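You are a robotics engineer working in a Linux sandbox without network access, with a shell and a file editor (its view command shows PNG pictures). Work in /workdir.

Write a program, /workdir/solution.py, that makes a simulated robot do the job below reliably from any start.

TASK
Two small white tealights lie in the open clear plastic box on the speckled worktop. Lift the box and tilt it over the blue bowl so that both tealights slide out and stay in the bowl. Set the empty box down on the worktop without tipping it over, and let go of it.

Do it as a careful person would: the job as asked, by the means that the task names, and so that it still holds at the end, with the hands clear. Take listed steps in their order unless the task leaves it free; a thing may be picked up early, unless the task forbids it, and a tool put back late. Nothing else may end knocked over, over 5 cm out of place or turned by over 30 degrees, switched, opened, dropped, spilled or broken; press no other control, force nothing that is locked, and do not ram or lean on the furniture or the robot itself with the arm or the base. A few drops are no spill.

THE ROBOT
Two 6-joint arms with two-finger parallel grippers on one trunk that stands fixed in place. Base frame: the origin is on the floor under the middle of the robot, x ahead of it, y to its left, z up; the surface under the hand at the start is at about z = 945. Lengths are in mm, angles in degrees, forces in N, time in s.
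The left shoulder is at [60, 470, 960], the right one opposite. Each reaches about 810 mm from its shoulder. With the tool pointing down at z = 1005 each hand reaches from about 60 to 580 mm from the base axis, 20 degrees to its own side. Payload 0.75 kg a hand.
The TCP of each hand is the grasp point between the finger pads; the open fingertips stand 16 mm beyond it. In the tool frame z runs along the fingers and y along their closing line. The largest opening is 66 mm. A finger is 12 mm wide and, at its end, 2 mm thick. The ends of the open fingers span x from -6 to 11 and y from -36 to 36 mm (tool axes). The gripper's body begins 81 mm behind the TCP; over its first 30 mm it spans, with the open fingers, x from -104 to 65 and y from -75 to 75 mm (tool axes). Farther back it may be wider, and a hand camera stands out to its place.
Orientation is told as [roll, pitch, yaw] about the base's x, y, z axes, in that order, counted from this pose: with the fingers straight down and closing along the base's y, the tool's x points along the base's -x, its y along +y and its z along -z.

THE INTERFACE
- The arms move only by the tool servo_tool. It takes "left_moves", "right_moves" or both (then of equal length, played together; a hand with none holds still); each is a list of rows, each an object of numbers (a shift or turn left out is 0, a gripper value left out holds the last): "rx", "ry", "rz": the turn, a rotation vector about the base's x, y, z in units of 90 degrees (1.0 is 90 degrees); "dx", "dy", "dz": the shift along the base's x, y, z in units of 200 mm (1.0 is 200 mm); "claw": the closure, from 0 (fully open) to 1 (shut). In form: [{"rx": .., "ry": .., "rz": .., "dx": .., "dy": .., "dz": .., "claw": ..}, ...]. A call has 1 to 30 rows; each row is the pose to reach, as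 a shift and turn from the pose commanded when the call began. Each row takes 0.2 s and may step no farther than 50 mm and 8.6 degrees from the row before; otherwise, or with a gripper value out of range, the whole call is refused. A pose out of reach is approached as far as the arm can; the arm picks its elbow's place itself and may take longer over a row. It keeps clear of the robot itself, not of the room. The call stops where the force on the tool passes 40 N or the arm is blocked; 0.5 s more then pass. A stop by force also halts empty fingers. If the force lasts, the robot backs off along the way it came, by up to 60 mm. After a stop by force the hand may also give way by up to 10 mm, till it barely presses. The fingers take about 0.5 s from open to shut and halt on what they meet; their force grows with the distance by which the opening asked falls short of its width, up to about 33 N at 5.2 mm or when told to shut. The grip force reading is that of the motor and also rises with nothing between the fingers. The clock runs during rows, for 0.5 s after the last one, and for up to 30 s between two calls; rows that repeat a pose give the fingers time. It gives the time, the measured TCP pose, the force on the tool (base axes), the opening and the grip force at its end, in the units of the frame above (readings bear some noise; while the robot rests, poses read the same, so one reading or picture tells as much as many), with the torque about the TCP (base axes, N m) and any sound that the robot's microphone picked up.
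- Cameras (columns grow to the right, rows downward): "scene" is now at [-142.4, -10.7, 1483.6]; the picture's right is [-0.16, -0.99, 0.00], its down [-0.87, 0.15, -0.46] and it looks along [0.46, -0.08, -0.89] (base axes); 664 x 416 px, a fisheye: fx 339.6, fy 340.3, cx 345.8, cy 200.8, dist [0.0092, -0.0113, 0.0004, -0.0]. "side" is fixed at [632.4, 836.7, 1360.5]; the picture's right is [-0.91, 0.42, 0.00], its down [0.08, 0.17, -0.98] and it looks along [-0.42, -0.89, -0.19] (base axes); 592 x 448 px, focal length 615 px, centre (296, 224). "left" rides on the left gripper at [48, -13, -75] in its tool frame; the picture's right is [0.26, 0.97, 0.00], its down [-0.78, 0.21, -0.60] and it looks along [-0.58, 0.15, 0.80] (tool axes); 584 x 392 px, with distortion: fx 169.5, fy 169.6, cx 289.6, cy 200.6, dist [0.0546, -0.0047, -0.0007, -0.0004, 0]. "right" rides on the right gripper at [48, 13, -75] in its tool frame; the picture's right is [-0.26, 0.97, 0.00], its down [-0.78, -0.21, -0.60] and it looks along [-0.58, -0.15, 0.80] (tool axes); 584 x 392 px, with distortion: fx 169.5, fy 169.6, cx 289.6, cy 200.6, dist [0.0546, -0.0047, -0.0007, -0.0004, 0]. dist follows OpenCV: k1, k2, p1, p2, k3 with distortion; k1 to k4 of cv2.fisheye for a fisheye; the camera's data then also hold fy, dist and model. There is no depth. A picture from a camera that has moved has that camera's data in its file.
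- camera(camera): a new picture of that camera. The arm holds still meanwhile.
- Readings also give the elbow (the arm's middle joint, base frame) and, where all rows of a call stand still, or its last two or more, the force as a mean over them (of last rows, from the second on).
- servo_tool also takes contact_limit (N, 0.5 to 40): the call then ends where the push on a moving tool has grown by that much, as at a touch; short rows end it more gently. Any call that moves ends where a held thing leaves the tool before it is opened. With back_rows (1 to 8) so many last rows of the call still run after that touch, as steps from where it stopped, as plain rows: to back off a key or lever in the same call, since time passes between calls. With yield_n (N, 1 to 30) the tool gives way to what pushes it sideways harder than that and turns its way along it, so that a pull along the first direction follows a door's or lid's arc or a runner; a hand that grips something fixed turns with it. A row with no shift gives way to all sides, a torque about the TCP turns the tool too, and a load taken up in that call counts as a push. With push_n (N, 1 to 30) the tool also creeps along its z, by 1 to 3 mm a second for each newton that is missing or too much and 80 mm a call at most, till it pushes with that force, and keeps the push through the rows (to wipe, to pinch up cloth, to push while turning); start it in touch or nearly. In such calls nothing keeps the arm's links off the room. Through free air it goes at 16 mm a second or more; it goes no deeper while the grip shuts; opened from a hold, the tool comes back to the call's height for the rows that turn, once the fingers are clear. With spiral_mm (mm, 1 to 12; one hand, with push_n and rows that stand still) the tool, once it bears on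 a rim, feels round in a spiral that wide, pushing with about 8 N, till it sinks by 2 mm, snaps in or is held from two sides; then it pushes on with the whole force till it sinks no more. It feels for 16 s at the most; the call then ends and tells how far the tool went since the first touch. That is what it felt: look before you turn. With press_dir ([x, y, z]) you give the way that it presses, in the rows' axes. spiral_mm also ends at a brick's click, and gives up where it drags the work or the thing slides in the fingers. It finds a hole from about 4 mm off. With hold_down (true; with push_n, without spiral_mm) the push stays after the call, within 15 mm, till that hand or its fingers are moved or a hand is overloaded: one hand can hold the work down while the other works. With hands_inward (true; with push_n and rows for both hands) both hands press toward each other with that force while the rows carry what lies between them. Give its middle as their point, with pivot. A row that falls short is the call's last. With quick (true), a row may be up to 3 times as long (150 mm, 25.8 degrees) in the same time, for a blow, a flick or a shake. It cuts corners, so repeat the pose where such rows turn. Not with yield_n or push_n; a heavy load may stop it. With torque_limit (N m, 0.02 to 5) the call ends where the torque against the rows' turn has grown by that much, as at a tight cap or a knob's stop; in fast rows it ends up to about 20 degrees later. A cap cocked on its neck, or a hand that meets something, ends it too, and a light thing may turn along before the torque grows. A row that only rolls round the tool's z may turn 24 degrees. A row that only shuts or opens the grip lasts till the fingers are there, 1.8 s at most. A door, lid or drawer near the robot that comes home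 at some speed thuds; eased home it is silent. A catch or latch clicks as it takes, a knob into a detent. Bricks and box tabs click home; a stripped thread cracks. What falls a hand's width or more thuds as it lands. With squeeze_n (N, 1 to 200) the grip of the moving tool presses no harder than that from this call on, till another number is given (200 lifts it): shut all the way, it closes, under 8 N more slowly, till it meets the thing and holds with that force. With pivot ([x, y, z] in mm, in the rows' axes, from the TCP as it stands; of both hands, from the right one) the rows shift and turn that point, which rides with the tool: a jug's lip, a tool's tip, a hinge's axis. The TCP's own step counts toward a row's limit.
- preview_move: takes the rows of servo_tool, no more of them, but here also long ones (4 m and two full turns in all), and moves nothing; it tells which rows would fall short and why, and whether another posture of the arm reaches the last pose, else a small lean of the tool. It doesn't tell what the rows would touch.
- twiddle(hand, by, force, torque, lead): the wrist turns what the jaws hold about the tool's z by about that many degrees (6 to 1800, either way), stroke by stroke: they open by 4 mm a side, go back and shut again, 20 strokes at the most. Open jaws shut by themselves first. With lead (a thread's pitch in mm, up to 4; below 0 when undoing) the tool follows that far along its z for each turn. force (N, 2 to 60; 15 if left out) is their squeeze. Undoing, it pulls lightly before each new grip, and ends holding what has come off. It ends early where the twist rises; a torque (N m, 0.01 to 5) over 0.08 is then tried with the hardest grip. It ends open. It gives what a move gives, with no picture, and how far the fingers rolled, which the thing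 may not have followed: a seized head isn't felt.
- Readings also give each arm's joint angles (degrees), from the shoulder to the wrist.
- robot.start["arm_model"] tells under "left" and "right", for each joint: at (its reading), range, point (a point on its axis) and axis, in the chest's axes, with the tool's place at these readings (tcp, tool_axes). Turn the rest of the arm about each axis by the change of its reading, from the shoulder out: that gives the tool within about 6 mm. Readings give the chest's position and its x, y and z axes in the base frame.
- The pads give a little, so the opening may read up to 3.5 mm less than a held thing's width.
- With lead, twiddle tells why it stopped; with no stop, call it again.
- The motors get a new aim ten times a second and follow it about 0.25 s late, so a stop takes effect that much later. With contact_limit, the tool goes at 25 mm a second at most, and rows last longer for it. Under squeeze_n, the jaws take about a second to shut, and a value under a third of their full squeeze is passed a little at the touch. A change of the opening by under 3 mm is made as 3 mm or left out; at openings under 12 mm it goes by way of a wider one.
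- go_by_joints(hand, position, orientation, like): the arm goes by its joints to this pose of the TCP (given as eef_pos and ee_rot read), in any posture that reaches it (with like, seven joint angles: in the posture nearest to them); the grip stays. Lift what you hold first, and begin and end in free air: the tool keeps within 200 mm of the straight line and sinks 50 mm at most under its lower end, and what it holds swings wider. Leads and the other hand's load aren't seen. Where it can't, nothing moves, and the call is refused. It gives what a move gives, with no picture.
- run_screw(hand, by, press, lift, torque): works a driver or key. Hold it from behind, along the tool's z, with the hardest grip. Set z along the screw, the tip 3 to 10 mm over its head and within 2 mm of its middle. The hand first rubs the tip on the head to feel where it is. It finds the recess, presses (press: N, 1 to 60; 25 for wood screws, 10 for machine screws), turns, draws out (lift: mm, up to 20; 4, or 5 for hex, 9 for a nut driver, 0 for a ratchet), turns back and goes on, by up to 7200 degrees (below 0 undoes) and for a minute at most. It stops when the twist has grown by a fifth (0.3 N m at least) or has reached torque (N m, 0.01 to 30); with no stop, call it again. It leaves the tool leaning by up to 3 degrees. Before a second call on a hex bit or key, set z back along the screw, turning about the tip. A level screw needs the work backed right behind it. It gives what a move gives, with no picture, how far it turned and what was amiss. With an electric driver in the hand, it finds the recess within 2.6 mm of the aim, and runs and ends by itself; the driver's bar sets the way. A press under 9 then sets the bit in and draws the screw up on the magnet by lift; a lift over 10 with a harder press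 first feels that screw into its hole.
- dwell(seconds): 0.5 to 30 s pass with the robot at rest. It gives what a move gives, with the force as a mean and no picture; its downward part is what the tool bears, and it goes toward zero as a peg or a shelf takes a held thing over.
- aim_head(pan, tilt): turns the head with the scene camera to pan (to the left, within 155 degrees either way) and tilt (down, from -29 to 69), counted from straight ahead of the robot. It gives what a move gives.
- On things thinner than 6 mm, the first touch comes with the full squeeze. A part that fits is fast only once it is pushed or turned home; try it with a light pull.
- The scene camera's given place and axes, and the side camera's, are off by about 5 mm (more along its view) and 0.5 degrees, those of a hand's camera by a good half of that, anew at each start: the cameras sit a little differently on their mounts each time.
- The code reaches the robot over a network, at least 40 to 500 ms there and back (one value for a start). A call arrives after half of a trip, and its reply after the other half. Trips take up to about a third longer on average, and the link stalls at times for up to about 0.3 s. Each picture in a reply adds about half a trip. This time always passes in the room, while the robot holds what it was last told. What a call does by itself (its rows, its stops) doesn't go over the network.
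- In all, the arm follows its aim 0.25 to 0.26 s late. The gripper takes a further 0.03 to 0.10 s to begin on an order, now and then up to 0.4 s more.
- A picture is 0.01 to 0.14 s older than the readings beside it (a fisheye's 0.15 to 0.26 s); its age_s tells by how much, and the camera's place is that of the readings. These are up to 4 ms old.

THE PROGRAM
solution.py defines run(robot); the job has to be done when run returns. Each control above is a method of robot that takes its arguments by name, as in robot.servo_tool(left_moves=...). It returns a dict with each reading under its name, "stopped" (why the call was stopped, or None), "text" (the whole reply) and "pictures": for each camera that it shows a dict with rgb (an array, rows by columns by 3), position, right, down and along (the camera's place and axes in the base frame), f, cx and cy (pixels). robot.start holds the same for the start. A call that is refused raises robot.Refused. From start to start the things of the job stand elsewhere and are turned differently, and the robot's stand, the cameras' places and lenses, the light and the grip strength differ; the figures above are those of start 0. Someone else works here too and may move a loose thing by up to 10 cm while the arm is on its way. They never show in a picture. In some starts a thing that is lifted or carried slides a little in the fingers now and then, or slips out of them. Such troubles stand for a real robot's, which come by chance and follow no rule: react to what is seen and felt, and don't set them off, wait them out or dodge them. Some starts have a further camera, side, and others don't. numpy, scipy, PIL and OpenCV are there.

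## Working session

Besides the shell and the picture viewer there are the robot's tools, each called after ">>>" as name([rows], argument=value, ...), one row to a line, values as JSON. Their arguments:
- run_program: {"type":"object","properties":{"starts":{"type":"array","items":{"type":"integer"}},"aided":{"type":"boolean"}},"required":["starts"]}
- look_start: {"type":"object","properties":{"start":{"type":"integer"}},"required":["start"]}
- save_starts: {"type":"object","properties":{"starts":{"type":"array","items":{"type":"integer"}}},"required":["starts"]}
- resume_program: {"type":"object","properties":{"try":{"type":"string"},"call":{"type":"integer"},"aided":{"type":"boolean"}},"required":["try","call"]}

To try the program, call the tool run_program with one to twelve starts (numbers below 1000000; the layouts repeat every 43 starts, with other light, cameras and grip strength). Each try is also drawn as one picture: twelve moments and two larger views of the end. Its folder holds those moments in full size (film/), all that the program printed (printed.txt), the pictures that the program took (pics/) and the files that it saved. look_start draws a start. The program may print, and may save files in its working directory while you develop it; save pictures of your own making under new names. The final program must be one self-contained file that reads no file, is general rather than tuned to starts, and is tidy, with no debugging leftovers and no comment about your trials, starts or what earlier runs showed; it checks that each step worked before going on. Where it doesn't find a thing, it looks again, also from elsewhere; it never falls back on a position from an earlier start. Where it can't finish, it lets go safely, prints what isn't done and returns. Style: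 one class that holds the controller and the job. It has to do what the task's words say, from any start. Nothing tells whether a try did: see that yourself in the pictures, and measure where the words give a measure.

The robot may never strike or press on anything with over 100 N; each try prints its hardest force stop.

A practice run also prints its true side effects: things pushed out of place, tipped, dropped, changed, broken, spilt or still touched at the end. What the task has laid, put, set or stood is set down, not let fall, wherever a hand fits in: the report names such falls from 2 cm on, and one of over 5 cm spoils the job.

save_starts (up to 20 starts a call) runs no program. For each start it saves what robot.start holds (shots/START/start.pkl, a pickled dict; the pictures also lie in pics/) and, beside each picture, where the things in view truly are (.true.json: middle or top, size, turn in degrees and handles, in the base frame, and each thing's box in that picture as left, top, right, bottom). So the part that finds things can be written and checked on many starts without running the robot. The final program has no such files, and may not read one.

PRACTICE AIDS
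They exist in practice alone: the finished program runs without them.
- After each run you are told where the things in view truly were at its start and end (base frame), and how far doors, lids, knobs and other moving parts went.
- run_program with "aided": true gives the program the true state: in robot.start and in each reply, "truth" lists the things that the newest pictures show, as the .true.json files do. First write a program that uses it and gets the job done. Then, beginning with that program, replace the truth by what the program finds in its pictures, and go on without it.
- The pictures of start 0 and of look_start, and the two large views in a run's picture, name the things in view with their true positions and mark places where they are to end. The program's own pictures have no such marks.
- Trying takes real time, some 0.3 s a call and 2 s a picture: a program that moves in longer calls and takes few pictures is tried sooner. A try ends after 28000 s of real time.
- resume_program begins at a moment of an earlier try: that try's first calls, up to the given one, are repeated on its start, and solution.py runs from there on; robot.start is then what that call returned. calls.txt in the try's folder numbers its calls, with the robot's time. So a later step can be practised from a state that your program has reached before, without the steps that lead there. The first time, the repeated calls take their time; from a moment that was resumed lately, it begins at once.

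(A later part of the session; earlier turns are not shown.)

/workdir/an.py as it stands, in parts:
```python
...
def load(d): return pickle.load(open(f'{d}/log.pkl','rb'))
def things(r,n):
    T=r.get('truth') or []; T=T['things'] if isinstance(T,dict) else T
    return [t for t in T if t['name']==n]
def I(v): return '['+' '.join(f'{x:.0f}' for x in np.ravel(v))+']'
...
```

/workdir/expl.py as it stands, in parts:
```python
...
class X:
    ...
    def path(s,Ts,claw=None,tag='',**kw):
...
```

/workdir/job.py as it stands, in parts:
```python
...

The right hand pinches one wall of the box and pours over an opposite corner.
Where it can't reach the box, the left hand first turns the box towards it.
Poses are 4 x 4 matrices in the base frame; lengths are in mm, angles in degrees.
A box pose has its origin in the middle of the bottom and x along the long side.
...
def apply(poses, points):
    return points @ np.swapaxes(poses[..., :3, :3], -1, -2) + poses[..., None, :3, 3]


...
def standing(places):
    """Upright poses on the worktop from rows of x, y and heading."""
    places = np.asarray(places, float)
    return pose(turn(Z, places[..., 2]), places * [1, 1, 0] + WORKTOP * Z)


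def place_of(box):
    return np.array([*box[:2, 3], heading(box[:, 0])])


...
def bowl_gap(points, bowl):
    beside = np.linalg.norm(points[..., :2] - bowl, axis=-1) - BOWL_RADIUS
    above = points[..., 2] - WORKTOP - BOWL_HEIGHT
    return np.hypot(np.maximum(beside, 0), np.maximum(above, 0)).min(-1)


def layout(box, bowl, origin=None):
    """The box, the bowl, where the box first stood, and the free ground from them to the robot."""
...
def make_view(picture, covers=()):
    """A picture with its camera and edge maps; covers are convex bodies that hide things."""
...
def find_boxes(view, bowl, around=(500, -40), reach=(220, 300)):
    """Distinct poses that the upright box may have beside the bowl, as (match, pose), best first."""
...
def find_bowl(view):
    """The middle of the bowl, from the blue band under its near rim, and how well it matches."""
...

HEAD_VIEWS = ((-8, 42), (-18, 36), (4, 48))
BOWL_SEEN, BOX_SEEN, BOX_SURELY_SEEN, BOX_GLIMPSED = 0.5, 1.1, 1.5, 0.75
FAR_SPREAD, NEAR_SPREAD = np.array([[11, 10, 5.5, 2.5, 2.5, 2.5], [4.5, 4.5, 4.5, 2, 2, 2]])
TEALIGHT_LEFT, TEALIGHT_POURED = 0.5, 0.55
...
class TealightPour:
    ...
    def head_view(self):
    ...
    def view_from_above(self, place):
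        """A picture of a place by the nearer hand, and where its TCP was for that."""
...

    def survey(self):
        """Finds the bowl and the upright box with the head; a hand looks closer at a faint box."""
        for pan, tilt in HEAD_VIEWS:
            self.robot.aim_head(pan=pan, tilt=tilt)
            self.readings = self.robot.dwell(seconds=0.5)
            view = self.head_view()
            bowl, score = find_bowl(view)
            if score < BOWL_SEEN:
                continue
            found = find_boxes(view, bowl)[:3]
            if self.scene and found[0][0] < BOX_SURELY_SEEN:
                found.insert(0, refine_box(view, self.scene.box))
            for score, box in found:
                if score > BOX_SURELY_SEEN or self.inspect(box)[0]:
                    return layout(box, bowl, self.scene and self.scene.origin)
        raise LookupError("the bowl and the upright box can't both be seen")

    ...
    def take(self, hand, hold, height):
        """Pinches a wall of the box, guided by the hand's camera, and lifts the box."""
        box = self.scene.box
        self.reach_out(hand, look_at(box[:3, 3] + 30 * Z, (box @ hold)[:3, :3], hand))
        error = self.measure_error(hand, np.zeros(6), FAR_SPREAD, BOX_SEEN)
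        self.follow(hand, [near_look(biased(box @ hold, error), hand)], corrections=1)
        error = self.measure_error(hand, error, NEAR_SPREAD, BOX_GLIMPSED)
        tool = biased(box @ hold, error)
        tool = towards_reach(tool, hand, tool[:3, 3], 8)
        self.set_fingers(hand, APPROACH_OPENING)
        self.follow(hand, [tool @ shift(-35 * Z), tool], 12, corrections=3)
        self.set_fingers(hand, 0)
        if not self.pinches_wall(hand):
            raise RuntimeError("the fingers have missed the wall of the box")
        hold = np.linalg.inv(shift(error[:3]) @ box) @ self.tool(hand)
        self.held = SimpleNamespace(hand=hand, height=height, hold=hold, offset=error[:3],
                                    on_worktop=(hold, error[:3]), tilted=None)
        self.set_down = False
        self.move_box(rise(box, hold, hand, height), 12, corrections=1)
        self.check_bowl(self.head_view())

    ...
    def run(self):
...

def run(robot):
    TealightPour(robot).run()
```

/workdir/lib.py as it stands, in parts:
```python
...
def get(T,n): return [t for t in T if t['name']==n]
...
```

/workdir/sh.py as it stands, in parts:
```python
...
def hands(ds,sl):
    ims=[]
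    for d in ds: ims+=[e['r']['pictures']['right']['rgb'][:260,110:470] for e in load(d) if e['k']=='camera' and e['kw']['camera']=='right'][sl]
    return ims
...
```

View /workdir/runs/013_start257/film.png

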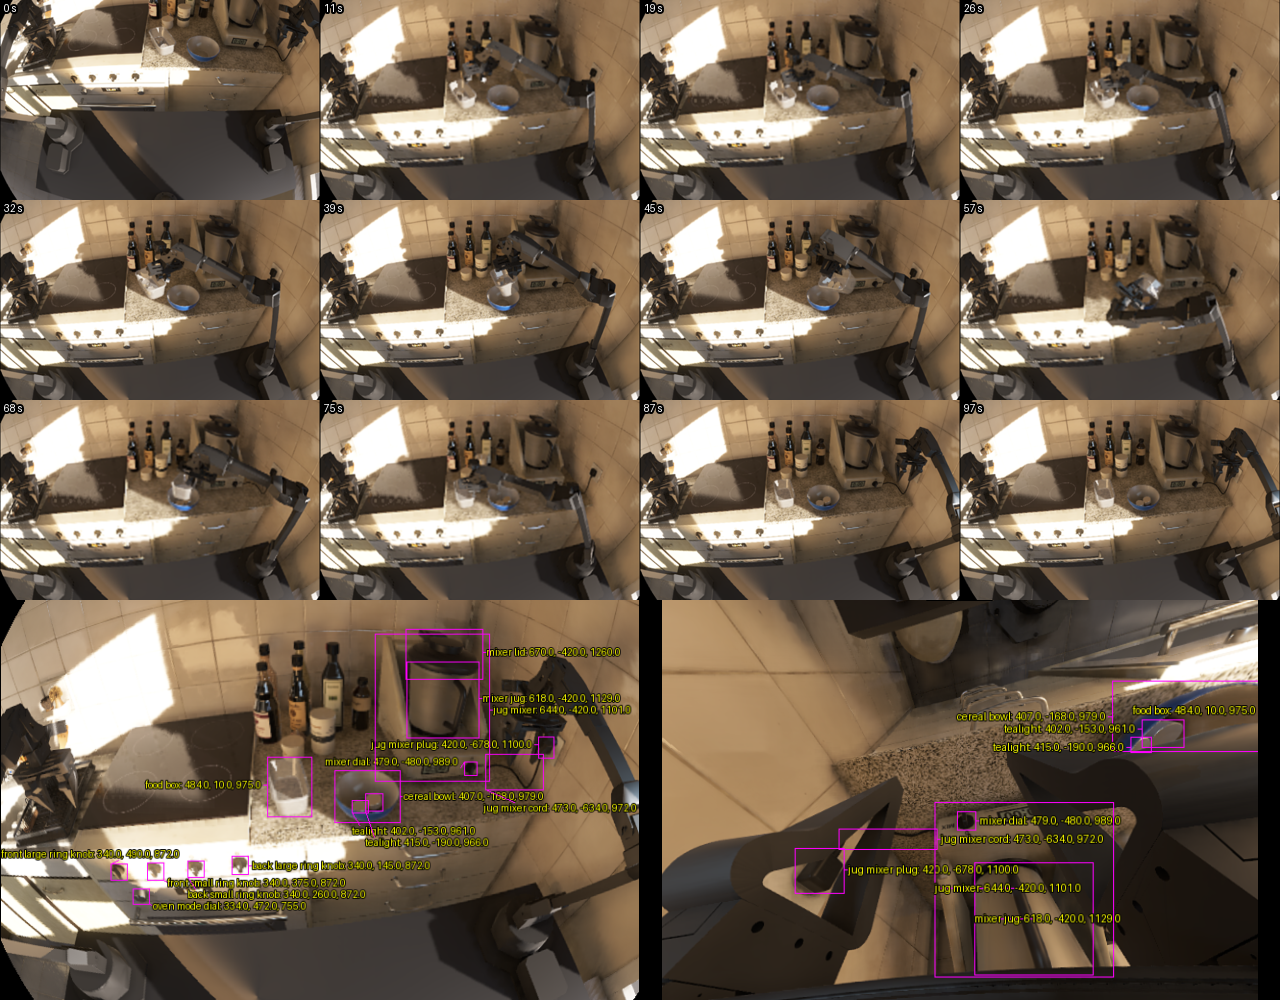

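```bash
cd /workdir && cat an.py | head -30; cat > t50.py <<'E'
from an import *
import job
for d in sys.argv[1:]:
    print(d);prev=None
    for e in load(d):
        r=e.get('r',{})
        if e['k']=='camera':
            t=things(r,'cereal bowl');b=things(r,'food box')
            if t:
                print(round(r.get('time_s',0)),e['who'][-3:],np.round(t[0]['centre'],1),t[0].get('turn'), b and np.round(b[0]['centre']))
E
OMP_NUM_THREADS=1 python t50.py runs/013_start257 runs/013_start261 | cut -c1-170
```

```text
import sys,pickle,glob
from job import *
from lib import grid,save
np.set_printoptions(precision=0,suppress=True,linewidth=200)
def load(d): return pickle.load(open(f'{d}/log.pkl','rb'))
def things(r,n):
    T=r.get('truth') or []; T=T['things'] if isinstance(T,dict) else T
    return [t for t in T if t['name']==n]
def I(v): return '['+' '.join(f'{x:.0f}' for x in np.ravel(v))+']'
if __name__=='__main__':
  for d in sys.argv[1:]:
    print('==',d);L=load(d);tb=None
    for e in L:
        k=e['k'];w=e.get('who',[''])
        if k=='camera':
            t=things(e['r'],'food box');tb=t[0] if t else None
        if k=='servo_tool':
            r=e['r'];last=r
            if r['stopped'] or r.get('heard'): print('  !',w[-4:],r['stopped'],r.get('heard'))
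        if k=='follow' and w[-1]!='follow':
            m,s=difference(e['want'],e['got']);h=e['hand']
            print('  follow',w[-2:],I(m),I(s),'op',last[h+'_opening'],'F',I(last[h+'_force']),'spare',I(joints_for(e['got'],h)[1]))
        if k=='fit_standing_box': print('  standing',I(e['out'][0]),f"{e['out'][1]:.2f}")
        if k=='fit_held_box':
            B=e['a'][0];G=nudge(B,e['out'][0],e['a'][1][:3,3]);c=lambda B:apply(B,np.array([[0,0,30.]]))[0]
            print('  held',I(e['out'][0]),f"{e['out'][1]:.2f}",*(['before-true',I(c(B)-tb['centre']),'after-true',I(c(G)-tb['centre'])] if tb else []))
        if k=='find_bowl': print('  bowl',I(e['out'][0]),f"{e['out'][1]:.2f}")
        if k=='find_box': print('  box',I(e['out'][0][:2,3]),I(heading(e['out'][0][:,0])),f"{e['out'][1]:.2f}",tb and tb['centre'])
runs/013_start257
0 ['work', 'survey', 'head_view'] [ 407. -167.  979.] None [479.  18. 975.]
0 ['take', 'measure_error', 'hand_view'] [ 407. -167.  979.] None [479.  18. 975.]
0 ['take', 'measure_error', 'head_view'] [ 407. -167.  979.] None [479.  18. 975.]
0 ['take', 'measure_error', 'hand_view'] [ 407. -167.  979.] None [479.  18. 975.]
0 ['take', 'measure_error', 'head_view'] [ 407. -167.  979.] None [479.  18. 975.]
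0 ['empty_box', 'take', 'head_view'] [ 407. -167.  979.] None [ 440.  -23. 1072.]
0 ['empty_box', 'pour', 'head_view'] [ 407. -167.  979.] None [ 408. -169. 1092.]
0 ['empty_box', 'pour', 'head_view'] [ 407. -167.  979.] None [ 378. -214. 1105.]
0 ['empty_box', 'pour', 'hand_view'] [ 407. -168.  979.] None [ 381. -220. 1106.]
0 ['empty_box', 'put', 'head_view'] [ 407. -168.  979.] None [ 404. -175. 1074.]
0 ['work', 'survey', 'head_view'] [ 407. -168.  979.] None [484.  10. 975.]
0 ['count_poured', 'view_from_above', 'hand_view'] [ 407. -168.  979.] None [484.  10. 975.]
runs/013_start261
0 ['work', 'survey', 'head_view'] [ 402. -126.  979.] None [490.  27. 975.]
0 ['take', 'measure_error', 'hand_view'] [ 402. -126.  979.] None [490.  27. 975.]
0 ['take', 'measure_error', 'head_view'] [ 402. -126.  979.] None [490.  27. 975.]
0 ['take', 'measure_error', 'hand_view'] [ 402. -126.  979.] None [490.  27. 975.]
0 ['take', 'measure_error', 'head_view'] [ 402. -126.  979.] None [490.  27. 975.]
0 ['empty_box', 'take', 'head_view'] [ 402. -126.  979.] None [ 491.   24. 1006.]
0 ['empty_box', 'put', 'head_view'] [ 402. -126.  979.] None [ 491.   23. 1007.]
0 ['work', 'survey', 'head_view'] [ 402. -126.  979.] None [449.  37. 975.]
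0 ['take', 'measure_error', 'hand_view'] [ 402. -126.  979.] None [449.  37. 975.]
0 ['take', 'measure_error', 'head_view'] [ 402. -126.  979.] None [449.  37. 975.]
0 ['take', 'measure_error', 'hand_view'] [ 402. -126.  979.] None [449.  37. 975.]
0 ['take', 'measure_error', 'head_view'] [ 402. -126.  979.] None [449.  37. 975.]
0 ['empty_box', 'take', 'head_view'] [ 402. -126.  979.] None [ 425.   -9. 1075.]
0 ['empty_box', 'pour', 'head_view'] [ 402. -126.  979.] None [ 407. -126. 1091.]
0 ['empty_box', 'pour', 'head_view'] [ 402. -126.  979.] None [ 387. -170. 1107.]
0 ['empty_box', 'pour', 'hand_view'] [ 401. -126.  979.] None [ 388. -172. 1106.]
0 ['empty_box', 'put', 'head_view'] [ 401. -126.  979.] None [ 403. -130. 1075.]
0 ['work', 'survey', 'head_view'] [ 401. -126.  979.] None [451.  38. 975.]
0 ['count_poured', 'view_from_above', 'hand_view'] [ 401. -126.  979.] None [451.  38. 975.]
```

```bash
cd /workdir && cat > t51.py <<'E'
from an import *
for d in sys.argv[1:]:
    n=0
    for e in load(d):
        r=e.get('r',{})
        if e['k']=='camera' and e['who'][-2:]==['measure_error','hand_view']:
            n+=1
            if n%2==0: continue
            h=e['kw']['camera'];t=things(r,'cereal bowl');b=things(r,'food box')
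            v=make_view(r['pictures'][h])
            p,s=find_bowl(v)
            f=find_boxes(v,p)[:3]
            print(d[-3:],h,'bowl',t and I(p-t[0]['centre'][:2]),f'{s:.2f}','box',[(I(B[:2,3]-b[0]['centre'][:2]),round(float(sc),2)) for sc,B in f])
E
OMP_NUM_THREADS=1 python t51.py runs/013_*
```

```text
250 right bowl [15 3] 0.56 box [('[9 8]', 1.38), ('[243 -12]', 0.85), ('[-32 5]', 0.7)]
251 right bowl [8 318] 0.10 box [('[-114 -44]', 0.76), ('[-151 21]', 0.74), ('[-135 -42]', 0.73)]
252 right bowl [-21 -0] 0.57 box [('[-2 -13]', 0.98), ('[-28 -9]', 0.93), ('[-37 24]', 0.79)]
254 right bowl [36 125] 0.11 box [('[-258 316]', 0.74), ('[165 261]', 0.7), ('[153 239]', 0.67)]
255 right bowl [0 5] 0.81 box [('[-2 5]', 2.04), ('[-22 38]', 1.01), ('[15 -23]', 1.01)]
256 left bowl [18 39] 0.29 box [('[6 -7]', 1.89), ('[31 -34]', 0.91), ('[-19 18]', 0.85)]
256 right bowl [-3 -2] 0.42 box [('[-2 -8]', 2.01), ('[85 -288]', 0.74), ('[120 198]', 0.68)]
257 right bowl [69 282] 0.32 box [('[103 235]', 0.73), ('[171 -189]', 0.68), ('[95 -46]', 0.62)]
261 left bowl [15 -40] 0.20 box [('[0 -20]', 1.01), ('[21 -18]', 0.81), ('[189 -31]', 0.73)]
261 right bowl [-6 4] 0.60 box [('[-8 -4]', 1.33), ('[106 231]', 0.77), ('[103 213]', 0.74)]
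263 right bowl [14 416] 0.10 box [('[-4 -2]', 1.49), ('[244 186]', 1.06), ('[4 -22]', 1.04)]
266 right bowl [-56 288] 0.11 box [('[-1 0]', 1.25), ('[16 20]', 0.82), ('[118 120]', 0.78)]
266 right bowl [-153 222] 0.12 box [('[-2 3]', 1.1), ('[17 11]', 0.85), ('[24 110]', 0.84)]
285 left bowl [42 283] 0.10 box [('[92 -371]', 0.7), ('[-144 -200]', 0.59), ('[135 -344]', 0.57)]
285 right bowl [6 206] 0.10 box [('[170 126]', 0.86), ('[-20 115]', 0.76), ('[-108 206]', 0.6)]
289 left bowl [12 -31] 0.73 box [('[-1 -9]', 1.34), ('[-38 21]', 0.85), ('[-195 -116]', 0.64)]
289 right bowl [-9 297] 0.12 box [('[190 133]', 0.95), ('[-89 -10]', 0.81), ('[195 39]', 0.73)]
```

```bash
cd /workdir && python - <<'E'
s=open('job.py').read()
s=s.replace('''The right hand pinches one wall of the box and pours over an opposite corner.
Where it can't reach the box, the left hand first turns the box towards it.
''','''The hand nearer to the bowl pinches one wall of the box and pours over an opposite corner.
Where the box stands awkwardly for that, either hand first turns it on the worktop.
''')
s=s.replace('''HEAD_VIEWS = ((-8, 42), (-18, 36), (4, 48))
''','''HEAD_VIEWS = ((-8, 42), (-18, 36), (4, 48))
HAND_VIEWS = np.array([(280.0, -170), (280, 60)])
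''')
s=s.replace('''    def survey(self):
        """Finds the bowl and the upright box with the head; a hand looks closer at a faint box."""
        for pan, tilt in HEAD_VIEWS:
            self.robot.aim_head(pan=pan, tilt=tilt)
            self.readings = self.robot.dwell(seconds=0.5)
            view = self.head_view()
            bowl''','''    def look_around(self):
        """Pictures of the worktop from the head, turned several ways, and then from the hands."""
        for pan, tilt in HEAD_VIEWS:
            self.robot.aim_head(pan=pan, tilt=tilt)
            self.readings = self.robot.dwell(seconds=0.5)
            yield self.head_view()
        for place in HAND_VIEWS:
            yield self.view_from_above(place)[0]

    def survey(self):
        """Finds the bowl and the upright box; a hand looks closer at a faint box."""
        for view in self.look_around():
            bowl''')
open('job.py','w').write(s)
d=open('dev.py').read()
d=d.replace("def run(robot):\n","def run(robot):\n    import fault; robot=fault.arm(robot)\n")
open('dev.py','w').write(d)
E
cat > fault.py <<'E'
import traceback,numpy as np,job,os
def arm(robot):
    F=open('/workdir/fault.txt').read().split() if os.path.exists('/workdir/fault.txt') else []
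    if not F: return robot
    T=robot.start['truth'];T=T['things'] if isinstance(T,dict) else T
    seed=int(robot.start['pictures']['scene']['rgb'].sum())
    rng=np.random.default_rng(seed)
    # key by bowl x so that each start of a call gets its own fault
    bx=[t for t in T if t['name']=='cereal bowl'][0]['centre'][0]
    table=dict(f.split('=') for f in F); f=table.get(str(int(round(bx))),table.get('*'))
    print('FAULT',f)
    C=job.TealightPour
    if f=='box':
        s0=C.survey;n=[0]
        def survey(s):
            sc=s0(s);n[0]+=1
            if n[0]>1: return sc
            while True:
                a=rng.uniform(0,6.28);r=rng.uniform(50,100)
                p=job.place_of(sc.box)+[r*np.cos(a),r*np.sin(a),rng.uniform(-20,20)]
                b=job.standing(p)
                if job.bowl_gap(job.apply(b,job.BOX_POINTS),sc.bowl)>15 and 360<p[0]<540 and p[1]<40: break
            print('believed off by',np.round(p-job.place_of(sc.box)));return job.layout(b,sc.bowl)
        C.survey=survey
    if f=='hand': job.HEAD_VIEWS=();robot.aim_head(pan=-8,tilt=42)
    if f and f.startswith('drop'):
        _,where,idx,part=f.split(':');n=[0];idx=int(idx);part=float(part)
        class R:
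            start=robot.start;Refused=robot.Refused
            def __getattr__(s,k): return getattr(robot,k)
            def servo_tool(s,**kw):
                w=[x.name for x in traceback.extract_stack() if x.filename.endswith('job.py')]
                if 'move_box' in w and w[w.index('move_box')-1]==where and w.count('follow')==1:
                    n[0]+=1
                    if n[0]==idx:
                        k=list(kw)[0];rows=kw[k];i=max(1,int(len(rows)*part));rows=rows[:min(i,24)]
                        rows+= [dict(rows[-1],claw=0.78)]*3+[dict(rows[-1],claw=1)]*3
                        r=dict(robot.servo_tool(**{k:rows}));r['stopped']='injected slip';return r
                return robot.servo_tool(**kw)
        return R()
    return robot
E
# layouts: 250 bowl x 496, 251 434, 252 493, 254 510, 255 410, 257 407, 263 476, 256 417
echo "496=box 434=hand 493=drop:take:1:0.5 510=drop:take:1:1 410=drop:pour:1:0.5 407=drop:put:1:0.8 476=hand 417=box" > fault.txt
```

```text
(no output)
```

>>> run_program(starts=[250,251,252,254,255,256,257,263], aided=true)

```text
start 250: the program ran to its end; ended at 128 s after 50 calls; force stops 0; side effects: none; picture: runs/014_start250/film.png
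truly, at the start (base frame, mm): food box middle [458.0, -27.0, 975.0], turned 3.0 degrees; cereal bowl middle [496.0, -196.0, 979.0], turned -176.0 degrees; tealight middle [428.0, -29.0, 957.0], turned -87.0 degrees; tealight middle [488.0, -25.0, 957.0], turned -87.0 degrees; jug mixer plug middle [420.0, -678.0, 1100.0], turned -180.0 degrees; mixer dial middle [479.0, -480.0, 989.0], turned to 0.0 degrees (shut 0.0, open 90.0); front large ring knob middle [340.0, 490.0, 872.0], turned to 0.0 degrees (shut 0.0, open 150.0); jug mixer cord middle [473.0, -634.0, 972.0]; front small ring knob middle [340.0, 375.0, 872.0], turned to 0.0 degrees (shut 0.0, open 150.0); mixer jug middle [618.0, -420.0, 1129.0], turned -90.0 degrees; back small ring knob middle [340.0, 260.0, 872.0], turned to 0.0 degrees (shut 0.0, open 150.0); mixer lid middle [670.0, -420.0, 1260.0], turned -90.0 degrees; jug mixer middle [644.0, -420.0, 1101.0], turned -90.0 degrees; oven mode dial middle [334.0, 472.0, 755.0], turned to 0.0 degrees (shut 0.0, open 270.0); back large ring knob middle [340.0, 145.0, 872.0], turned to 0.0 degrees (shut 0.0, open 150.0)
truly, at the end (base frame, mm): food box middle [523.0, -14.0, 975.0], turned -12.0 degrees; cereal bowl middle [496.0, -196.0, 979.0], turned -176.0 degrees; tealight middle [511.0, -212.0, 972.0], turned 3.0 degrees; tealight middle [496.0, -180.0, 961.0], turned 27.0 degrees; jug mixer plug middle [420.0, -678.0, 1100.0], turned -180.0 degrees; mixer dial middle [479.0, -480.0, 989.0], turned to 0.0 degrees (shut 0.0, open 90.0); front large ring knob middle [340.0, 490.0, 872.0], turned to 0.0 degrees (shut 0.0, open 150.0); front small ring knob middle [340.0, 375.0, 872.0], turned to 0.0 degrees (shut 0.0, open 150.0); jug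 mixer cord middle [473.0, -634.0, 972.0]; mixer jug middle [618.0, -420.0, 1129.0], turned -90.0 degrees; back small ring knob middle [340.0, 260.0, 872.0], turned to 0.0 degrees (shut 0.0, open 150.0); mixer lid middle [670.0, -420.0, 1260.0], turned -90.0 degrees; oven mode dial middle [334.0, 472.0, 755.0], turned to 0.0 degrees (shut 0.0, open 270.0); jug mixer middle [644.0, -420.0, 1101.0], turned -90.0 degrees; back large ring knob middle [340.0, 145.0, 872.0], turned to 0.0 degrees (shut 0.0, open 150.0)
truly, parts that move: mixer dial turns from 0 (shut) to 90 (open) degrees: 0 at the start, 0 to 0 on the way, 0 at the end; front large ring knob turns from 0 (shut) to 150 (open) degrees: 0 at the start, 0 to 0 on the way, 0 at the end; front small ring knob turns from 0 (shut) to 150 (open) degrees: 0 at the start, 0 to 0 on the way, 0 at the end; back small ring knob turns from 0 (shut) to 150 (open) degrees: 0 at the start, 0 to 0 on the way, 0 at the end; oven mode dial turns from 0 (shut) to 270 (open) degrees: 0 at the start, 0 to 0 on the way, 0 at the end; back large ring knob turns from 0 (shut) to 150 (open) degrees: 0 at the start, 0 to 0 on the way, 0 at the end; oven temperature dial turns from 0 (shut) to 260 (open) degrees: 0 at the start, 0 to 0 on the way, 0 at the end
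FAULT box
believed off by [63. -7. -3.]
Starting over: the box is not where it was.
Done.

start 251: the program ran to its end; ended at 463 s after 131 calls; force stops 0; side effects: none; picture: runs/014_start251/film.png
truly, at the start (base frame, mm): food box middle [450.0, 30.0, 975.0], turned 101.0 degrees; cereal bowl middle [434.0, -174.0, 979.0], turned -75.0 degrees; tealight middle [456.0, 1.0, 957.0], turned 11.0 degrees; tealight middle [444.0, 59.0, 957.0], turned 11.0 degrees; mixer dial middle [429.0, -480.0, 989.0], turned to 0.0 degrees (shut 0.0, open 90.0); jug mixer plug middle [370.0, -678.0, 1100.0], turned -180.0 degrees; jug mixer cord middle [423.0, -634.0, 972.0]; mixer jug middle [568.0, -420.0, 1129.0], turned -90.0 degrees; front large ring knob middle [290.0, 490.0, 872.0], turned to 0.0 degrees (shut 0.0, open 150.0); front small ring knob middle [290.0, 375.0, 872.0], turned to 0.0 degrees (shut 0.0, open 150.0); mixer lid middle [620.0, -420.0, 1260.0], turned -90.0 degrees; back small ring knob middle [290.0, 260.0, 872.0], turned to 0.0 degrees (shut 0.0, open 150.0); jug mixer middle [594.0, -420.0, 1101.0], turned -90.0 degrees; oven mode dial middle [284.0, 472.0, 755.0], turned to 0.0 degrees (shut 0.0, open 270.0); top corner unit drawer middle [524.0, -350.0, 814.0], slid to 0.0 (shut 0.0, open 475.0); back large ring knob middle [290.0, 145.0, 872.0], turned to 0.0 degrees (shut 0.0, open 150.0)
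truly, at the end (base frame, mm): food box middle [450.0, 30.0, 975.0], turned 101.0 degrees; cereal bowl middle [434.0, -174.0, 979.0], turned -75.0 degrees; tealight middle [456.0, 1.0, 957.0], turned 11.0 degrees; tealight middle [444.0, 59.0, 957.0], turned 11.0 degrees; mixer dial middle [429.0, -480.0, 989.0], turned to 0.0 degrees (shut 0.0, open 90.0); jug mixer plug middle [370.0, -678.0, 1100.0], turned -180.0 degrees; jug mixer cord middle [423.0, -634.0, 972.0]; mixer jug middle [568.0, -420.0, 1129.0], turned -90.0 degrees; front large ring knob middle [290.0, 490.0, 872.0], turned to 0.0 degrees (shut 0.0, open 150.0); front small ring knob middle [290.0, 375.0, 872.0], turned to 0.0 degrees (shut 0.0, open 150.0); mixer lid middle [620.0, -420.0, 1260.0], turned -90.0 degrees; back small ring knob middle [290.0, 260.0, 872.0], turned to 0.0 degrees (shut 0.0, open 150.0); jug mixer middle [594.0, -420.0, 1101.0], turned -90.0 degrees; oven mode dial middle [284.0, 472.0, 755.0], turned to 0.0 degrees (shut 0.0, open 270.0); top corner unit drawer middle [524.0, -350.0, 814.0], slid to 0.0 (shut 0.0, open 475.0); back large ring knob middle [290.0, 145.0, 872.0], turned to 0.0 degrees (shut 0.0, open 150.0)
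truly, parts that move: mixer dial turns from 0 (shut) to 90 (open) degrees: 0 at the start, 0 to 0 on the way, 0 at the end; front large ring knob turns from 0 (shut) to 150 (open) degrees: 0 at the start, 0 to 0 on the way, 0 at the end; front small ring knob turns from 0 (shut) to 150 (open) degrees: 0 at the start, 0 to 0 on the way, 0 at the end; back small ring knob turns from 0 (shut) to 150 (open) degrees: 0 at the start, 0 to 0 on the way, 0 at the end; oven mode dial turns from 0 (shut) to 270 (open) degrees: 0 at the start, 0 to 0 on the way, 0 at the end; top corner unit drawer slides from 0 (shut) to 475 (open) mm: 0 at the start, 0 to 0 on the way, 0 at the end; back large ring knob turns from 0 (shut) to 150 (open) degrees: 0 at the start, 0 to 0 on the way, 0 at the end; mixer safety pin slides from 0 (shut) to 5 (open) mm: 4 at the start, 4 to 4 on the way, 4 at the end
FAULT hand
Starting over: the box is not where it was.
Starting over: the box is not where it was.
Starting over: the box is not where it was.
Starting over: the box is not where it was.
Starting over: the box is not where it was.
Starting over: the box is not where it was.
Starting over: the box is not where it was.
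Starting over: the box is not where it was.
Starting over: the box is not where it was.
Starting over: the box is not where it was.
Not done: the tealights aren't poured, as too many tries have gone wrong.

start 252: the program ran to its end; ended at 143 s after 58 calls; force stops 0; side effects: none; picture: runs/014_start252/film.png
truly, at the start (base frame, mm): food box middle [435.0, 15.0, 975.0], turned 5.0 degrees; cereal bowl middle [493.0, -166.0, 979.0], turned 91.0 degrees; tealight middle [405.0, 12.0, 957.0], turned -85.0 degrees; tealight middle [465.0, 18.0, 957.0], turned -85.0 degrees; jug mixer plug middle [420.0, -678.0, 1100.0], turned -180.0 degrees; mixer dial middle [479.0, -480.0, 989.0], turned to 0.0 degrees (shut 0.0, open 90.0); front large ring knob middle [340.0, 490.0, 872.0], turned to 0.0 degrees (shut 0.0, open 150.0); jug mixer cord middle [473.0, -634.0, 972.0]; front small ring knob middle [340.0, 375.0, 872.0], turned to 0.0 degrees (shut 0.0, open 150.0); mixer jug middle [618.0, -420.0, 1129.0], turned -90.0 degrees; back small ring knob middle [340.0, 260.0, 872.0], turned to 0.0 degrees (shut 0.0, open 150.0); mixer lid middle [670.0, -420.0, 1260.0], turned -90.0 degrees; jug mixer middle [644.0, -420.0, 1101.0], turned -90.0 degrees; oven mode dial middle [334.0, 472.0, 755.0], turned to 0.0 degrees (shut 0.0, open 270.0); back large ring knob middle [340.0, 145.0, 872.0], turned to 0.0 degrees (shut 0.0, open 150.0)
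truly, at the end (base frame, mm): food box middle [437.0, 7.0, 975.0], turned 4.0 degrees; cereal bowl middle [493.0, -166.0, 979.0], turned 91.0 degrees; tealight middle [479.0, -167.0, 961.0], turned 124.0 degrees; tealight middle [496.0, -132.0, 970.0], turned 159.0 degrees; jug mixer plug middle [420.0, -678.0, 1100.0], turned -180.0 degrees; mixer dial middle [479.0, -480.0, 989.0], turned to 0.0 degrees (shut 0.0, open 90.0); front large ring knob middle [340.0, 490.0, 872.0], turned to 0.0 degrees (shut 0.0, open 150.0); front small ring knob middle [340.0, 375.0, 872.0], turned to 0.0 degrees (shut 0.0, open 150.0); jug mixer cord middle [473.0, -634.0, 972.0]; mixer jug middle [618.0, -420.0, 1129.0], turned -90.0 degrees; back small ring knob middle [340.0, 260.0, 872.0], turned to 0.0 degrees (shut 0.0, open 150.0); mixer lid middle [670.0, -420.0, 1260.0], turned -90.0 degrees; oven mode dial middle [334.0, 472.0, 755.0], turned to 0.0 degrees (shut 0.0, open 270.0); jug mixer middle [644.0, -420.0, 1101.0], turned -90.0 degrees; back large ring knob middle [340.0, 145.0, 872.0], turned to 0.0 degrees (shut 0.0, open 150.0)
truly, parts that move: mixer dial turns from 0 (shut) to 90 (open) degrees: 0 at the start, 0 to 0 on the way, 0 at the end; front large ring knob turns from 0 (shut) to 150 (open) degrees: 0 at the start, 0 to 0 on the way, 0 at the end; front small ring knob turns from 0 (shut) to 150 (open) degrees: 0 at the start, 0 to 0 on the way, 0 at the end; back small ring knob turns from 0 (shut) to 150 (open) degrees: 0 at the start, 0 to 0 on the way, 0 at the end; oven mode dial turns from 0 (shut) to 270 (open) degrees: 0 at the start, 0 to 0 on the way, 0 at the end; back large ring knob turns from 0 (shut) to 150 (open) degrees: 0 at the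 start, 0 to 0 on the way, 0 at the end; oven temperature dial turns from 0 (shut) to 260 (open) degrees: 0 at the start, 0 to 0 on the way, 0 at the end
FAULT drop:take:1:0.5
Starting over: the right arm was stopped: injected slip.
Done.

start 254: the program ran to its end; ended at 549 s after 180 calls; force stops 0; side effects: food box tipped; picture: runs/014_start254/film.png
truly, at the start (base frame, mm): food box middle [554.0, -58.0, 975.0], turned 1.0 degrees; cereal bowl middle [510.0, -200.0, 979.0], turned -90.0 degrees; tealight middle [524.0, -58.0, 957.0], turned -89.0 degrees; tealight middle [584.0, -58.0, 957.0], turned -89.0 degrees; jug mixer plug middle [470.0, -678.0, 1100.0], turned -180.0 degrees; mixer dial middle [529.0, -480.0, 989.0], turned to 0.0 degrees (shut 0.0, open 90.0); front large ring knob middle [390.0, 490.0, 872.0], turned to 0.0 degrees (shut 0.0, open 150.0); front small ring knob middle [390.0, 375.0, 872.0], turned to 0.0 degrees (shut 0.0, open 150.0); jug mixer cord middle [523.0, -634.0, 972.0]; back small ring knob middle [390.0, 260.0, 872.0], turned to 0.0 degrees (shut 0.0, open 150.0); mixer jug middle [668.0, -420.0, 1129.0], turned -90.0 degrees; oven mode dial middle [384.0, 472.0, 755.0], turned to 0.0 degrees (shut 0.0, open 270.0); mixer lid middle [720.0, -420.0, 1260.0], turned -90.0 degrees; back large ring knob middle [390.0, 145.0, 872.0], turned to 0.0 degrees (shut 0.0, open 150.0)
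truly, at the end (base frame, mm): food box middle [479.0, -64.0, 986.0], turned 42.0 degrees; cereal bowl middle [510.0, -200.0, 979.0], turned -90.0 degrees; tealight middle [448.0, -95.0, 969.0], turned 108.0 degrees; tealight middle [431.0, 0.0, 953.0], turned -36.0 degrees; jug mixer plug middle [470.0, -678.0, 1100.0], turned -180.0 degrees; mixer dial middle [529.0, -480.0, 989.0], turned to 0.0 degrees (shut 0.0, open 90.0); front large ring knob middle [390.0, 490.0, 872.0], turned to 0.0 degrees (shut 0.0, open 150.0); front small ring knob middle [390.0, 375.0, 872.0], turned to 0.0 degrees (shut 0.0, open 150.0); jug mixer cord middle [523.0, -634.0, 972.0]; back small ring knob middle [390.0, 260.0, 872.0], turned to 0.0 degrees (shut 0.0, open 150.0); mixer jug middle [668.0, -420.0, 1129.0], turned -90.0 degrees; oven mode dial middle [384.0, 472.0, 755.0], turned to 0.0 degrees (shut 0.0, open 270.0); mixer lid middle [720.0, -420.0, 1260.0], turned -90.0 degrees; back large ring knob middle [390.0, 145.0, 872.0], turned to 0.0 degrees (shut 0.0, open 150.0)
truly, parts that move: mixer dial turns from 0 (shut) to 90 (open) degrees: 0 at the start, 0 to 0 on the way, 0 at the end; front large ring knob turns from 0 (shut) to 150 (open) degrees: 0 at the start, 0 to 0 on the way, 0 at the end; front small ring knob turns from 0 (shut) to 150 (open) degrees: 0 at the start, 0 to 0 on the way, 0 at the end; back small ring knob turns from 0 (shut) to 150 (open) degrees: 0 at the start, 0 to 0 on the way, 0 at the end; oven mode dial turns from 0 (shut) to 270 (open) degrees: 0 at the start, 0 to 0 on the way, 0 at the end; back large ring knob turns from 0 (shut) to 150 (open) degrees: 0 at the start, 0 to 0 on the way, 0 at the end; oven temperature dial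 turns from 0 (shut) to 260 (open) degrees: 0 at the start, 0 to 0 on the way, 0 at the end
FAULT drop:take:1:1
Starting over: the right arm was stopped: injected slip.
Starting over: the hand's camera doesn't see the box in its place.
Starting over: the hand's camera doesn't see the box in its place.
Starting over: the fingers have missed the wall of the box.
Starting over: the fingers have missed the wall of the box.
Starting over: the fingers have missed the wall of the box.
Starting over: the fingers have missed the wall of the box.
Starting over: the fingers have missed the wall of the box.
Starting over: the fingers have missed the wall of the box.
Starting over: the hand's camera doesn't see the box in its place.
Not done: the tealights aren't poured, as too many tries have gone wrong.

start 255: the program ran to its end; ended at 295 s after 120 calls; force stops 6, the hardest at 40 N; side effects: none; picture: runs/014_start255/film.png
truly, at the start (base frame, mm): food box middle [365.0, -15.0, 975.0], turned -59.0 degrees; cereal bowl middle [410.0, -200.0, 979.0], turned -90.0 degrees; tealight middle [350.0, 11.0, 957.0], turned -149.0 degrees; tealight middle [380.0, -41.0, 957.0], turned -149.0 degrees; mixer dial middle [429.0, -480.0, 989.0], turned to 0.0 degrees (shut 0.0, open 90.0); jug mixer plug middle [370.0, -678.0, 1100.0], turned -180.0 degrees; jug mixer cord middle [423.0, -634.0, 972.0]; mixer jug middle [568.0, -420.0, 1129.0], turned -90.0 degrees; front large ring knob middle [290.0, 490.0, 872.0], turned to 0.0 degrees (shut 0.0, open 150.0); front small ring knob middle [290.0, 375.0, 872.0], turned to 0.0 degrees (shut 0.0, open 150.0); mixer lid middle [620.0, -420.0, 1260.0], turned -90.0 degrees; back small ring knob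 middle [290.0, 260.0, 872.0], turned to 0.0 degrees (shut 0.0, open 150.0); jug mixer middle [594.0, -420.0, 1101.0], turned -90.0 degrees; oven mode dial middle [284.0, 472.0, 755.0], turned to 0.0 degrees (shut 0.0, open 270.0); top corner unit drawer middle [524.0, -350.0, 814.0], slid to 0.0 (shut 0.0, open 475.0); back large ring knob middle [290.0, 145.0, 872.0], turned to 0.0 degrees (shut 0.0, open 150.0)
truly, at the end (base frame, mm): food box middle [364.0, -18.0, 975.0], turned -64.0 degrees; cereal bowl middle [411.0, -201.0, 979.0], turned -90.0 degrees; tealight middle [419.0, -173.0, 969.0], turned 170.0 degrees; tealight middle [429.0, -212.0, 965.0], turned 114.0 degrees; mixer dial middle [429.0, -480.0, 989.0], turned to 0.0 degrees (shut 0.0, open 90.0); jug mixer plug middle [370.0, -678.0, 1100.0], turned -180.0 degrees; jug mixer cord middle [423.0, -634.0, 972.0]; mixer jug middle [568.0, -420.0, 1129.0], turned -90.0 degrees; front large ring knob middle [290.0, 490.0, 872.0], turned to 0.0 degrees (shut 0.0, open 150.0); front small ring knob middle [290.0, 375.0, 872.0], turned to 0.0 degrees (shut 0.0, open 150.0); mixer lid middle [620.0, -420.0, 1260.0], turned -90.0 degrees; back small ring knob middle [290.0, 260.0, 872.0], turned to 0.0 degrees (shut 0.0, open 150.0); jug mixer middle [594.0, -420.0, 1101.0], turned -90.0 degrees; oven mode dial middle [284.0, 472.0, 755.0], turned to 0.0 degrees (shut 0.0, open 270.0); top corner unit drawer middle [524.0, -350.0, 814.0], slid to 0.0 (shut 0.0, open 475.0); back large ring knob middle [290.0, 145.0, 872.0], turned to 0.0 degrees (shut 0.0, open 150.0)
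truly, parts that move: mixer dial turns from 0 (shut) to 90 (open) degrees: 0 at the start, 0 to 0 on the way, 0 at the end; front large ring knob turns from 0 (shut) to 150 (open) degrees: 0 at the start, 0 to 0 on the way, 0 at the end; front small ring knob turns from 0 (shut) to 150 (open) degrees: 0 at the start, 0 to 0 on the way, 0 at the end; back small ring knob turns from 0 (shut) to 150 (open) degrees: 0 at the start, 0 to 0 on the way, 0 at the end; oven mode dial turns from 0 (shut) to 270 (open) degrees: 0 at the start, 0 to 0 on the way, 0 at the end; top corner unit drawer slides from 0 (shut) to 475 (open) mm: 0 at the start, 0 to 0 on the way, 0 at the end; back large ring knob turns from 0 (shut) to 150 (open) degrees: 0 at the start, 0 to 0 on the way, 0 at the end; oven temperature dial turns from 0 (shut) to 260 (open) degrees: 0 at the start, 0 to 0 on the way, 0 at the end
FAULT drop:pour:1:0.5
Starting over: the right arm was stopped: injected slip.
While backing off, the right arm was stopped: stopped in row 4 (right hand): the force on the tool passed its limit at 40 N (the readings are from after the stop); the commanded pose is now the measured one.
While backing off, the right arm was stopped: stopped in row 3 (right hand): the force on the tool passed its limit at 40 N (the readings are from after the stop); the commanded pose is now the measured one.
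While backing off, the right arm was stopped: stopped in row 3 (right hand): the force on the tool passed its limit at 40 N (the readings are from after the stop); the commanded pose is now the measured one.
While backing off, the right arm was stopped: stopped in row 3 (right hand): the force on the tool passed its limit at 40 N (the readings are from after the stop); the commanded pose is now the measured one.
Starting over: the hand's camera doesn't see the box in its place.
While backing off, the right arm was stopped: stopped in row 3 (right hand): the force on the tool passed its limit at 40 N (the readings are from after the stop); the commanded pose is now the measured one.
While backing off, the right arm was stopped: stopped in row 3 (right hand): the force on the tool passed its limit at 40 N (the readings are from after the stop); the commanded pose is now the measured one.
Done.

start 256: the program ran to its end; ended at 187 s after 76 calls; force stops 0; side effects: none; picture: runs/014_start256/film.png
truly, at the start (base frame, mm): food box middle [459.0, 34.0, 975.0], turned 134.0 degrees; cereal bowl middle [417.0, -190.0, 979.0], turned -4.0 degrees; tealight middle [480.0, 13.0, 957.0], turned 44.0 degrees; tealight middle [438.0, 55.0, 957.0], turned 44.0 degrees; jug mixer plug middle [420.0, -678.0, 1100.0], turned -180.0 degrees; mixer dial middle [479.0, -480.0, 989.0], turned to 0.0 degrees (shut 0.0, open 90.0); front large ring knob middle [340.0, 490.0, 872.0], turned to 0.0 degrees (shut 0.0, open 150.0); jug mixer cord middle [473.0, -634.0, 972.0]; front small ring knob middle [340.0, 375.0, 872.0], turned to 0.0 degrees (shut 0.0, open 150.0); mixer jug middle [618.0, -420.0, 1129.0], turned -90.0 degrees; back small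 ring knob middle [340.0, 260.0, 872.0], turned to 0.0 degrees (shut 0.0, open 150.0); mixer lid middle [670.0, -420.0, 1260.0], turned -90.0 degrees; jug mixer middle [644.0, -420.0, 1101.0], turned -90.0 degrees; oven mode dial middle [334.0, 472.0, 755.0], turned to 0.0 degrees (shut 0.0, open 270.0); back large ring knob middle [340.0, 145.0, 872.0], turned to 0.0 degrees (shut 0.0, open 150.0)
truly, at the end (base frame, mm): food box middle [472.0, -28.0, 975.0], turned 158.0 degrees; cereal bowl middle [417.0, -190.0, 979.0], turned -4.0 degrees; tealight middle [433.0, -190.0, 961.0], turned 4.0 degrees; tealight middle [405.0, -178.0, 972.0], turned 87.0 degrees; jug mixer plug middle [420.0, -678.0, 1100.0], turned -180.0 degrees; mixer dial middle [479.0, -480.0, 989.0], turned to 0.0 degrees (shut 0.0, open 90.0); front large ring knob middle [340.0, 490.0, 872.0], turned to 0.0 degrees (shut 0.0, open 150.0); jug mixer cord middle [473.0, -634.0, 972.0]; front small ring knob middle [340.0, 375.0, 872.0], turned to 0.0 degrees (shut 0.0, open 150.0); mixer jug middle [618.0, -420.0, 1129.0], turned -90.0 degrees; back small ring knob middle [340.0, 260.0, 872.0], turned to 0.0 degrees (shut 0.0, open 150.0); mixer lid middle [670.0, -420.0, 1260.0], turned -90.0 degrees; jug mixer middle [644.0, -420.0, 1101.0], turned -90.0 degrees; oven mode dial middle [334.0, 472.0, 755.0], turned to 0.0 degrees (shut 0.0, open 270.0); back large ring knob middle [340.0, 145.0, 872.0], turned to 0.0 degrees (shut 0.0, open 150.0)
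truly, parts that move: mixer dial turns from 0 (shut) to 90 (open) degrees: 0 at the start, 0 to 0 on the way, 0 at the end; front large ring knob turns from 0 (shut) to 150 (open) degrees: 0 at the start, 0 to 0 on the way, 0 at the end; front small ring knob turns from 0 (shut) to 150 (open) degrees: 0 at the start, 0 to 0 on the way, 0 at the end; back small ring knob turns from 0 (shut) to 150 (open) degrees: 0 at the start, 0 to 0 on the way, 0 at the end; oven mode dial turns from 0 (shut) to 270 (open) degrees: 0 at the start, 0 to 0 on the way, 0 at the end; back large ring knob turns from 0 (shut) to 150 (open) degrees: 0 at the start, 0 to 0 on the way, 0 at the end; oven temperature dial turns from 0 (shut) to 260 (open) degrees: 0 at the start, 0 to 0 on the way, 0 at the end; top corner unit drawer slides from 0 (shut) to 475 (open) mm: 0 at the start, 0 to 0 on the way, 0 at the end
FAULT box
believed off by [  9. -75.  -7.]
Starting over: the box is not where it was.
Done.

start 257: the program ran to its end; ended at 105 s after 45 calls; force stops 0; side effects: none; picture: runs/014_start257/film.png
truly, at the start (base frame, mm): food box middle [479.0, 18.0, 975.0], turned -157.0 degrees; cereal bowl middle [407.0, -167.0, 979.0], turned 95.0 degrees; tealight middle [507.0, 30.0, 957.0], turned 113.0 degrees; tealight middle [451.0, 6.0, 957.0], turned 113.0 degrees; jug mixer plug middle [420.0, -678.0, 1100.0], turned -180.0 degrees; mixer dial middle [479.0, -480.0, 989.0], turned to 0.0 degrees (shut 0.0, open 90.0); front large ring knob middle [340.0, 490.0, 872.0], turned to 0.0 degrees (shut 0.0, open 150.0); front small ring knob middle [340.0, 375.0, 872.0], turned to 0.0 degrees (shut 0.0, open 150.0); jug mixer cord middle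 [473.0, -634.0, 972.0]; mixer jug middle [618.0, -420.0, 1129.0], turned -90.0 degrees; back small ring knob middle [340.0, 260.0, 872.0], turned to 0.0 degrees (shut 0.0, open 150.0); mixer lid middle [670.0, -420.0, 1260.0], turned -90.0 degrees; jug mixer middle [644.0, -420.0, 1101.0], turned -90.0 degrees; oven mode dial middle [334.0, 472.0, 755.0], turned to 0.0 degrees (shut 0.0, open 270.0); back large ring knob middle [340.0, 145.0, 872.0], turned to 0.0 degrees (shut 0.0, open 150.0)
truly, at the end (base frame, mm): food box middle [488.0, 12.0, 975.0], turned -172.0 degrees; cereal bowl middle [407.0, -167.0, 979.0], turned 95.0 degrees; tealight middle [422.0, -167.0, 961.0], turned -72.0 degrees; tealight middle [384.0, -161.0, 966.0], turned 66.0 degrees; jug mixer plug middle [420.0, -678.0, 1100.0], turned -180.0 degrees; mixer dial middle [479.0, -480.0, 989.0], turned to 0.0 degrees (shut 0.0, open 90.0); front large ring knob middle [340.0, 490.0, 872.0], turned to 0.0 degrees (shut 0.0, open 150.0); front small ring knob middle [340.0, 375.0, 872.0], turned to 0.0 degrees (shut 0.0, open 150.0); jug mixer cord middle [473.0, -634.0, 972.0]; mixer jug middle [618.0, -420.0, 1129.0], turned -90.0 degrees; back small ring knob middle [340.0, 260.0, 872.0], turned to 0.0 degrees (shut 0.0, open 150.0); mixer lid middle [670.0, -420.0, 1260.0], turned -90.0 degrees; oven mode dial middle [334.0, 472.0, 755.0], turned to 0.0 degrees (shut 0.0, open 270.0); jug mixer middle [644.0, -420.0, 1101.0], turned -90.0 degrees; back large ring knob middle [340.0, 145.0, 872.0], turned to 0.0 degrees (shut 0.0, open 150.0)
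truly, parts that move: mixer dial turns from 0 (shut) to 90 (open) degrees: 0 at the start, 0 to 0 on the way, 0 at the end; front large ring knob turns from 0 (shut) to 150 (open) degrees: 0 at the start, 0 to 0 on the way, 0 at the end; front small ring knob turns from 0 (shut) to 150 (open) degrees: 0 at the start, 0 to 0 on the way, 0 at the end; back small ring knob turns from 0 (shut) to 150 (open) degrees: 0 at the start, 0 to 0 on the way, 0 at the end; oven mode dial turns from 0 (shut) to 270 (open) degrees: 0 at the start, 0 to 0 on the way, 0 at the end; back large ring knob turns from 0 (shut) to 150 (open) degrees: 0 at the start, 0 to 0 on the way, 0 at the end; oven temperature dial turns from 0 (shut) to 260 (open) degrees: 0 at the start, 0 to 0 on the way, 0 at the end; top corner unit drawer slides from 0 (shut) to 475 (open) mm: 0 at the start, 0 to 0 on the way, 0 at the end
FAULT drop:put:1:0.8
Starting over: the right arm was stopped: injected slip.
Done.

start 263: the program ran to its end; ended at 543 s after 176 calls; force stops 0; side effects: none; picture: runs/014_start263/film.png
truly, at the start (base frame, mm): food box middle [477.0, -10.0, 976.0], turned 108.0 degrees; cereal bowl middle [476.0, -225.0, 979.0], turned 39.0 degrees; tealight middle [486.0, -39.0, 958.0], turned 18.0 degrees; tealight middle [468.0, 19.0, 959.0], turned 18.0 degrees; mixer dial middle [529.0, -530.0, 989.0], turned to 0.0 degrees (shut 0.0, open 90.0); front large ring knob middle [390.0, 440.0, 872.0], turned to 0.0 degrees (shut 0.0, open 150.0); jug mixer plug middle [470.0, -728.0, 1100.0], turned -180.0 degrees; front small ring knob middle [390.0, 325.0, 872.0], turned to 0.0 degrees (shut 0.0, open 150.0); jug mixer cord middle [523.0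, -684.0, 972.0]; mixer jug middle [668.0, -470.0, 1129.0], turned -90.0 degrees; back small ring knob middle [390.0, 210.0, 872.0], turned to 0.0 degrees (shut 0.0, open 150.0); oven mode dial middle [384.0, 423.0, 755.0], turned to 0.0 degrees (shut 0.0, open 270.0); mixer lid middle [720.0, -470.0, 1260.0], turned -90.0 degrees; jug mixer middle [694.0, -470.0, 1101.0], turned -90.0 degrees
truly, at the end (base frame, mm): food box middle [477.0, -10.0, 976.0], turned 108.0 degrees; cereal bowl middle [476.0, -225.0, 979.0], turned 39.0 degrees; tealight middle [486.0, -39.0, 958.0], turned 18.0 degrees; tealight middle [468.0, 19.0, 959.0], turned 18.0 degrees; mixer dial middle [529.0, -530.0, 989.0], turned to 0.0 degrees (shut 0.0, open 90.0); front large ring knob middle [390.0, 440.0, 872.0], turned to 0.0 degrees (shut 0.0, open 150.0); jug mixer plug middle [470.0, -728.0, 1100.0], turned -180.0 degrees; front small ring knob middle [390.0, 325.0, 872.0], turned to 0.0 degrees (shut 0.0, open 150.0); jug mixer cord middle [523.0, -684.0, 972.0]; mixer jug middle [668.0, -470.0, 1129.0], turned -90.0 degrees; back small ring knob middle [390.0, 210.0, 872.0], turned to 0.0 degrees (shut 0.0, open 150.0); mixer lid middle [720.0, -470.0, 1260.0], turned -90.0 degrees; oven mode dial middle [384.0, 423.0, 755.0], turned to 0.0 degrees (shut 0.0, open 270.0)
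truly, parts that move: mixer dial turns from 0 (shut) to 90 (open) degrees: 0 at the start, 0 to 0 on the way, 0 at the end; front large ring knob turns from 0 (shut) to 150 (open) degrees: 0 at the start, 0 to 0 on the way, 0 at the end; front small ring knob turns from 0 (shut) to 150 (open) degrees: 0 at the start, 0 to 0 on the way, 0 at the end; back small ring knob turns from 0 (shut) to 150 (open) degrees: 0 at the start, 0 to 0 on the way, 0 at the end; oven mode dial turns from 0 (shut) to 270 (open) degrees: 0 at the start, 0 to 0 on the way, 0 at the end; back large ring knob turns from 0 (shut) to 150 (open) degrees: 0 at the start, 0 to 0 on the way, 0 at the end; oven temperature dial turns from 0 (shut) to 260 (open) degrees: 0 at the start, 0 to 0 on the way, 0 at the end
FAULT hand
Starting over: the bowl is not where it was.
Starting over: the bowl is not where it was.
Starting over: the bowl is not where it was.
Starting over: the bowl is not where it was.
Starting over: the bowl is not where it was.
Starting over: the bowl is not where it was.
Starting over: the bowl is not where it was.
Starting over: the bowl is not where it was.
Starting over: the bowl is not where it was.
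Starting over: the bowl is not where it was.
Not done: the tealights aren't poured, as too many tries have gone wrong.
```

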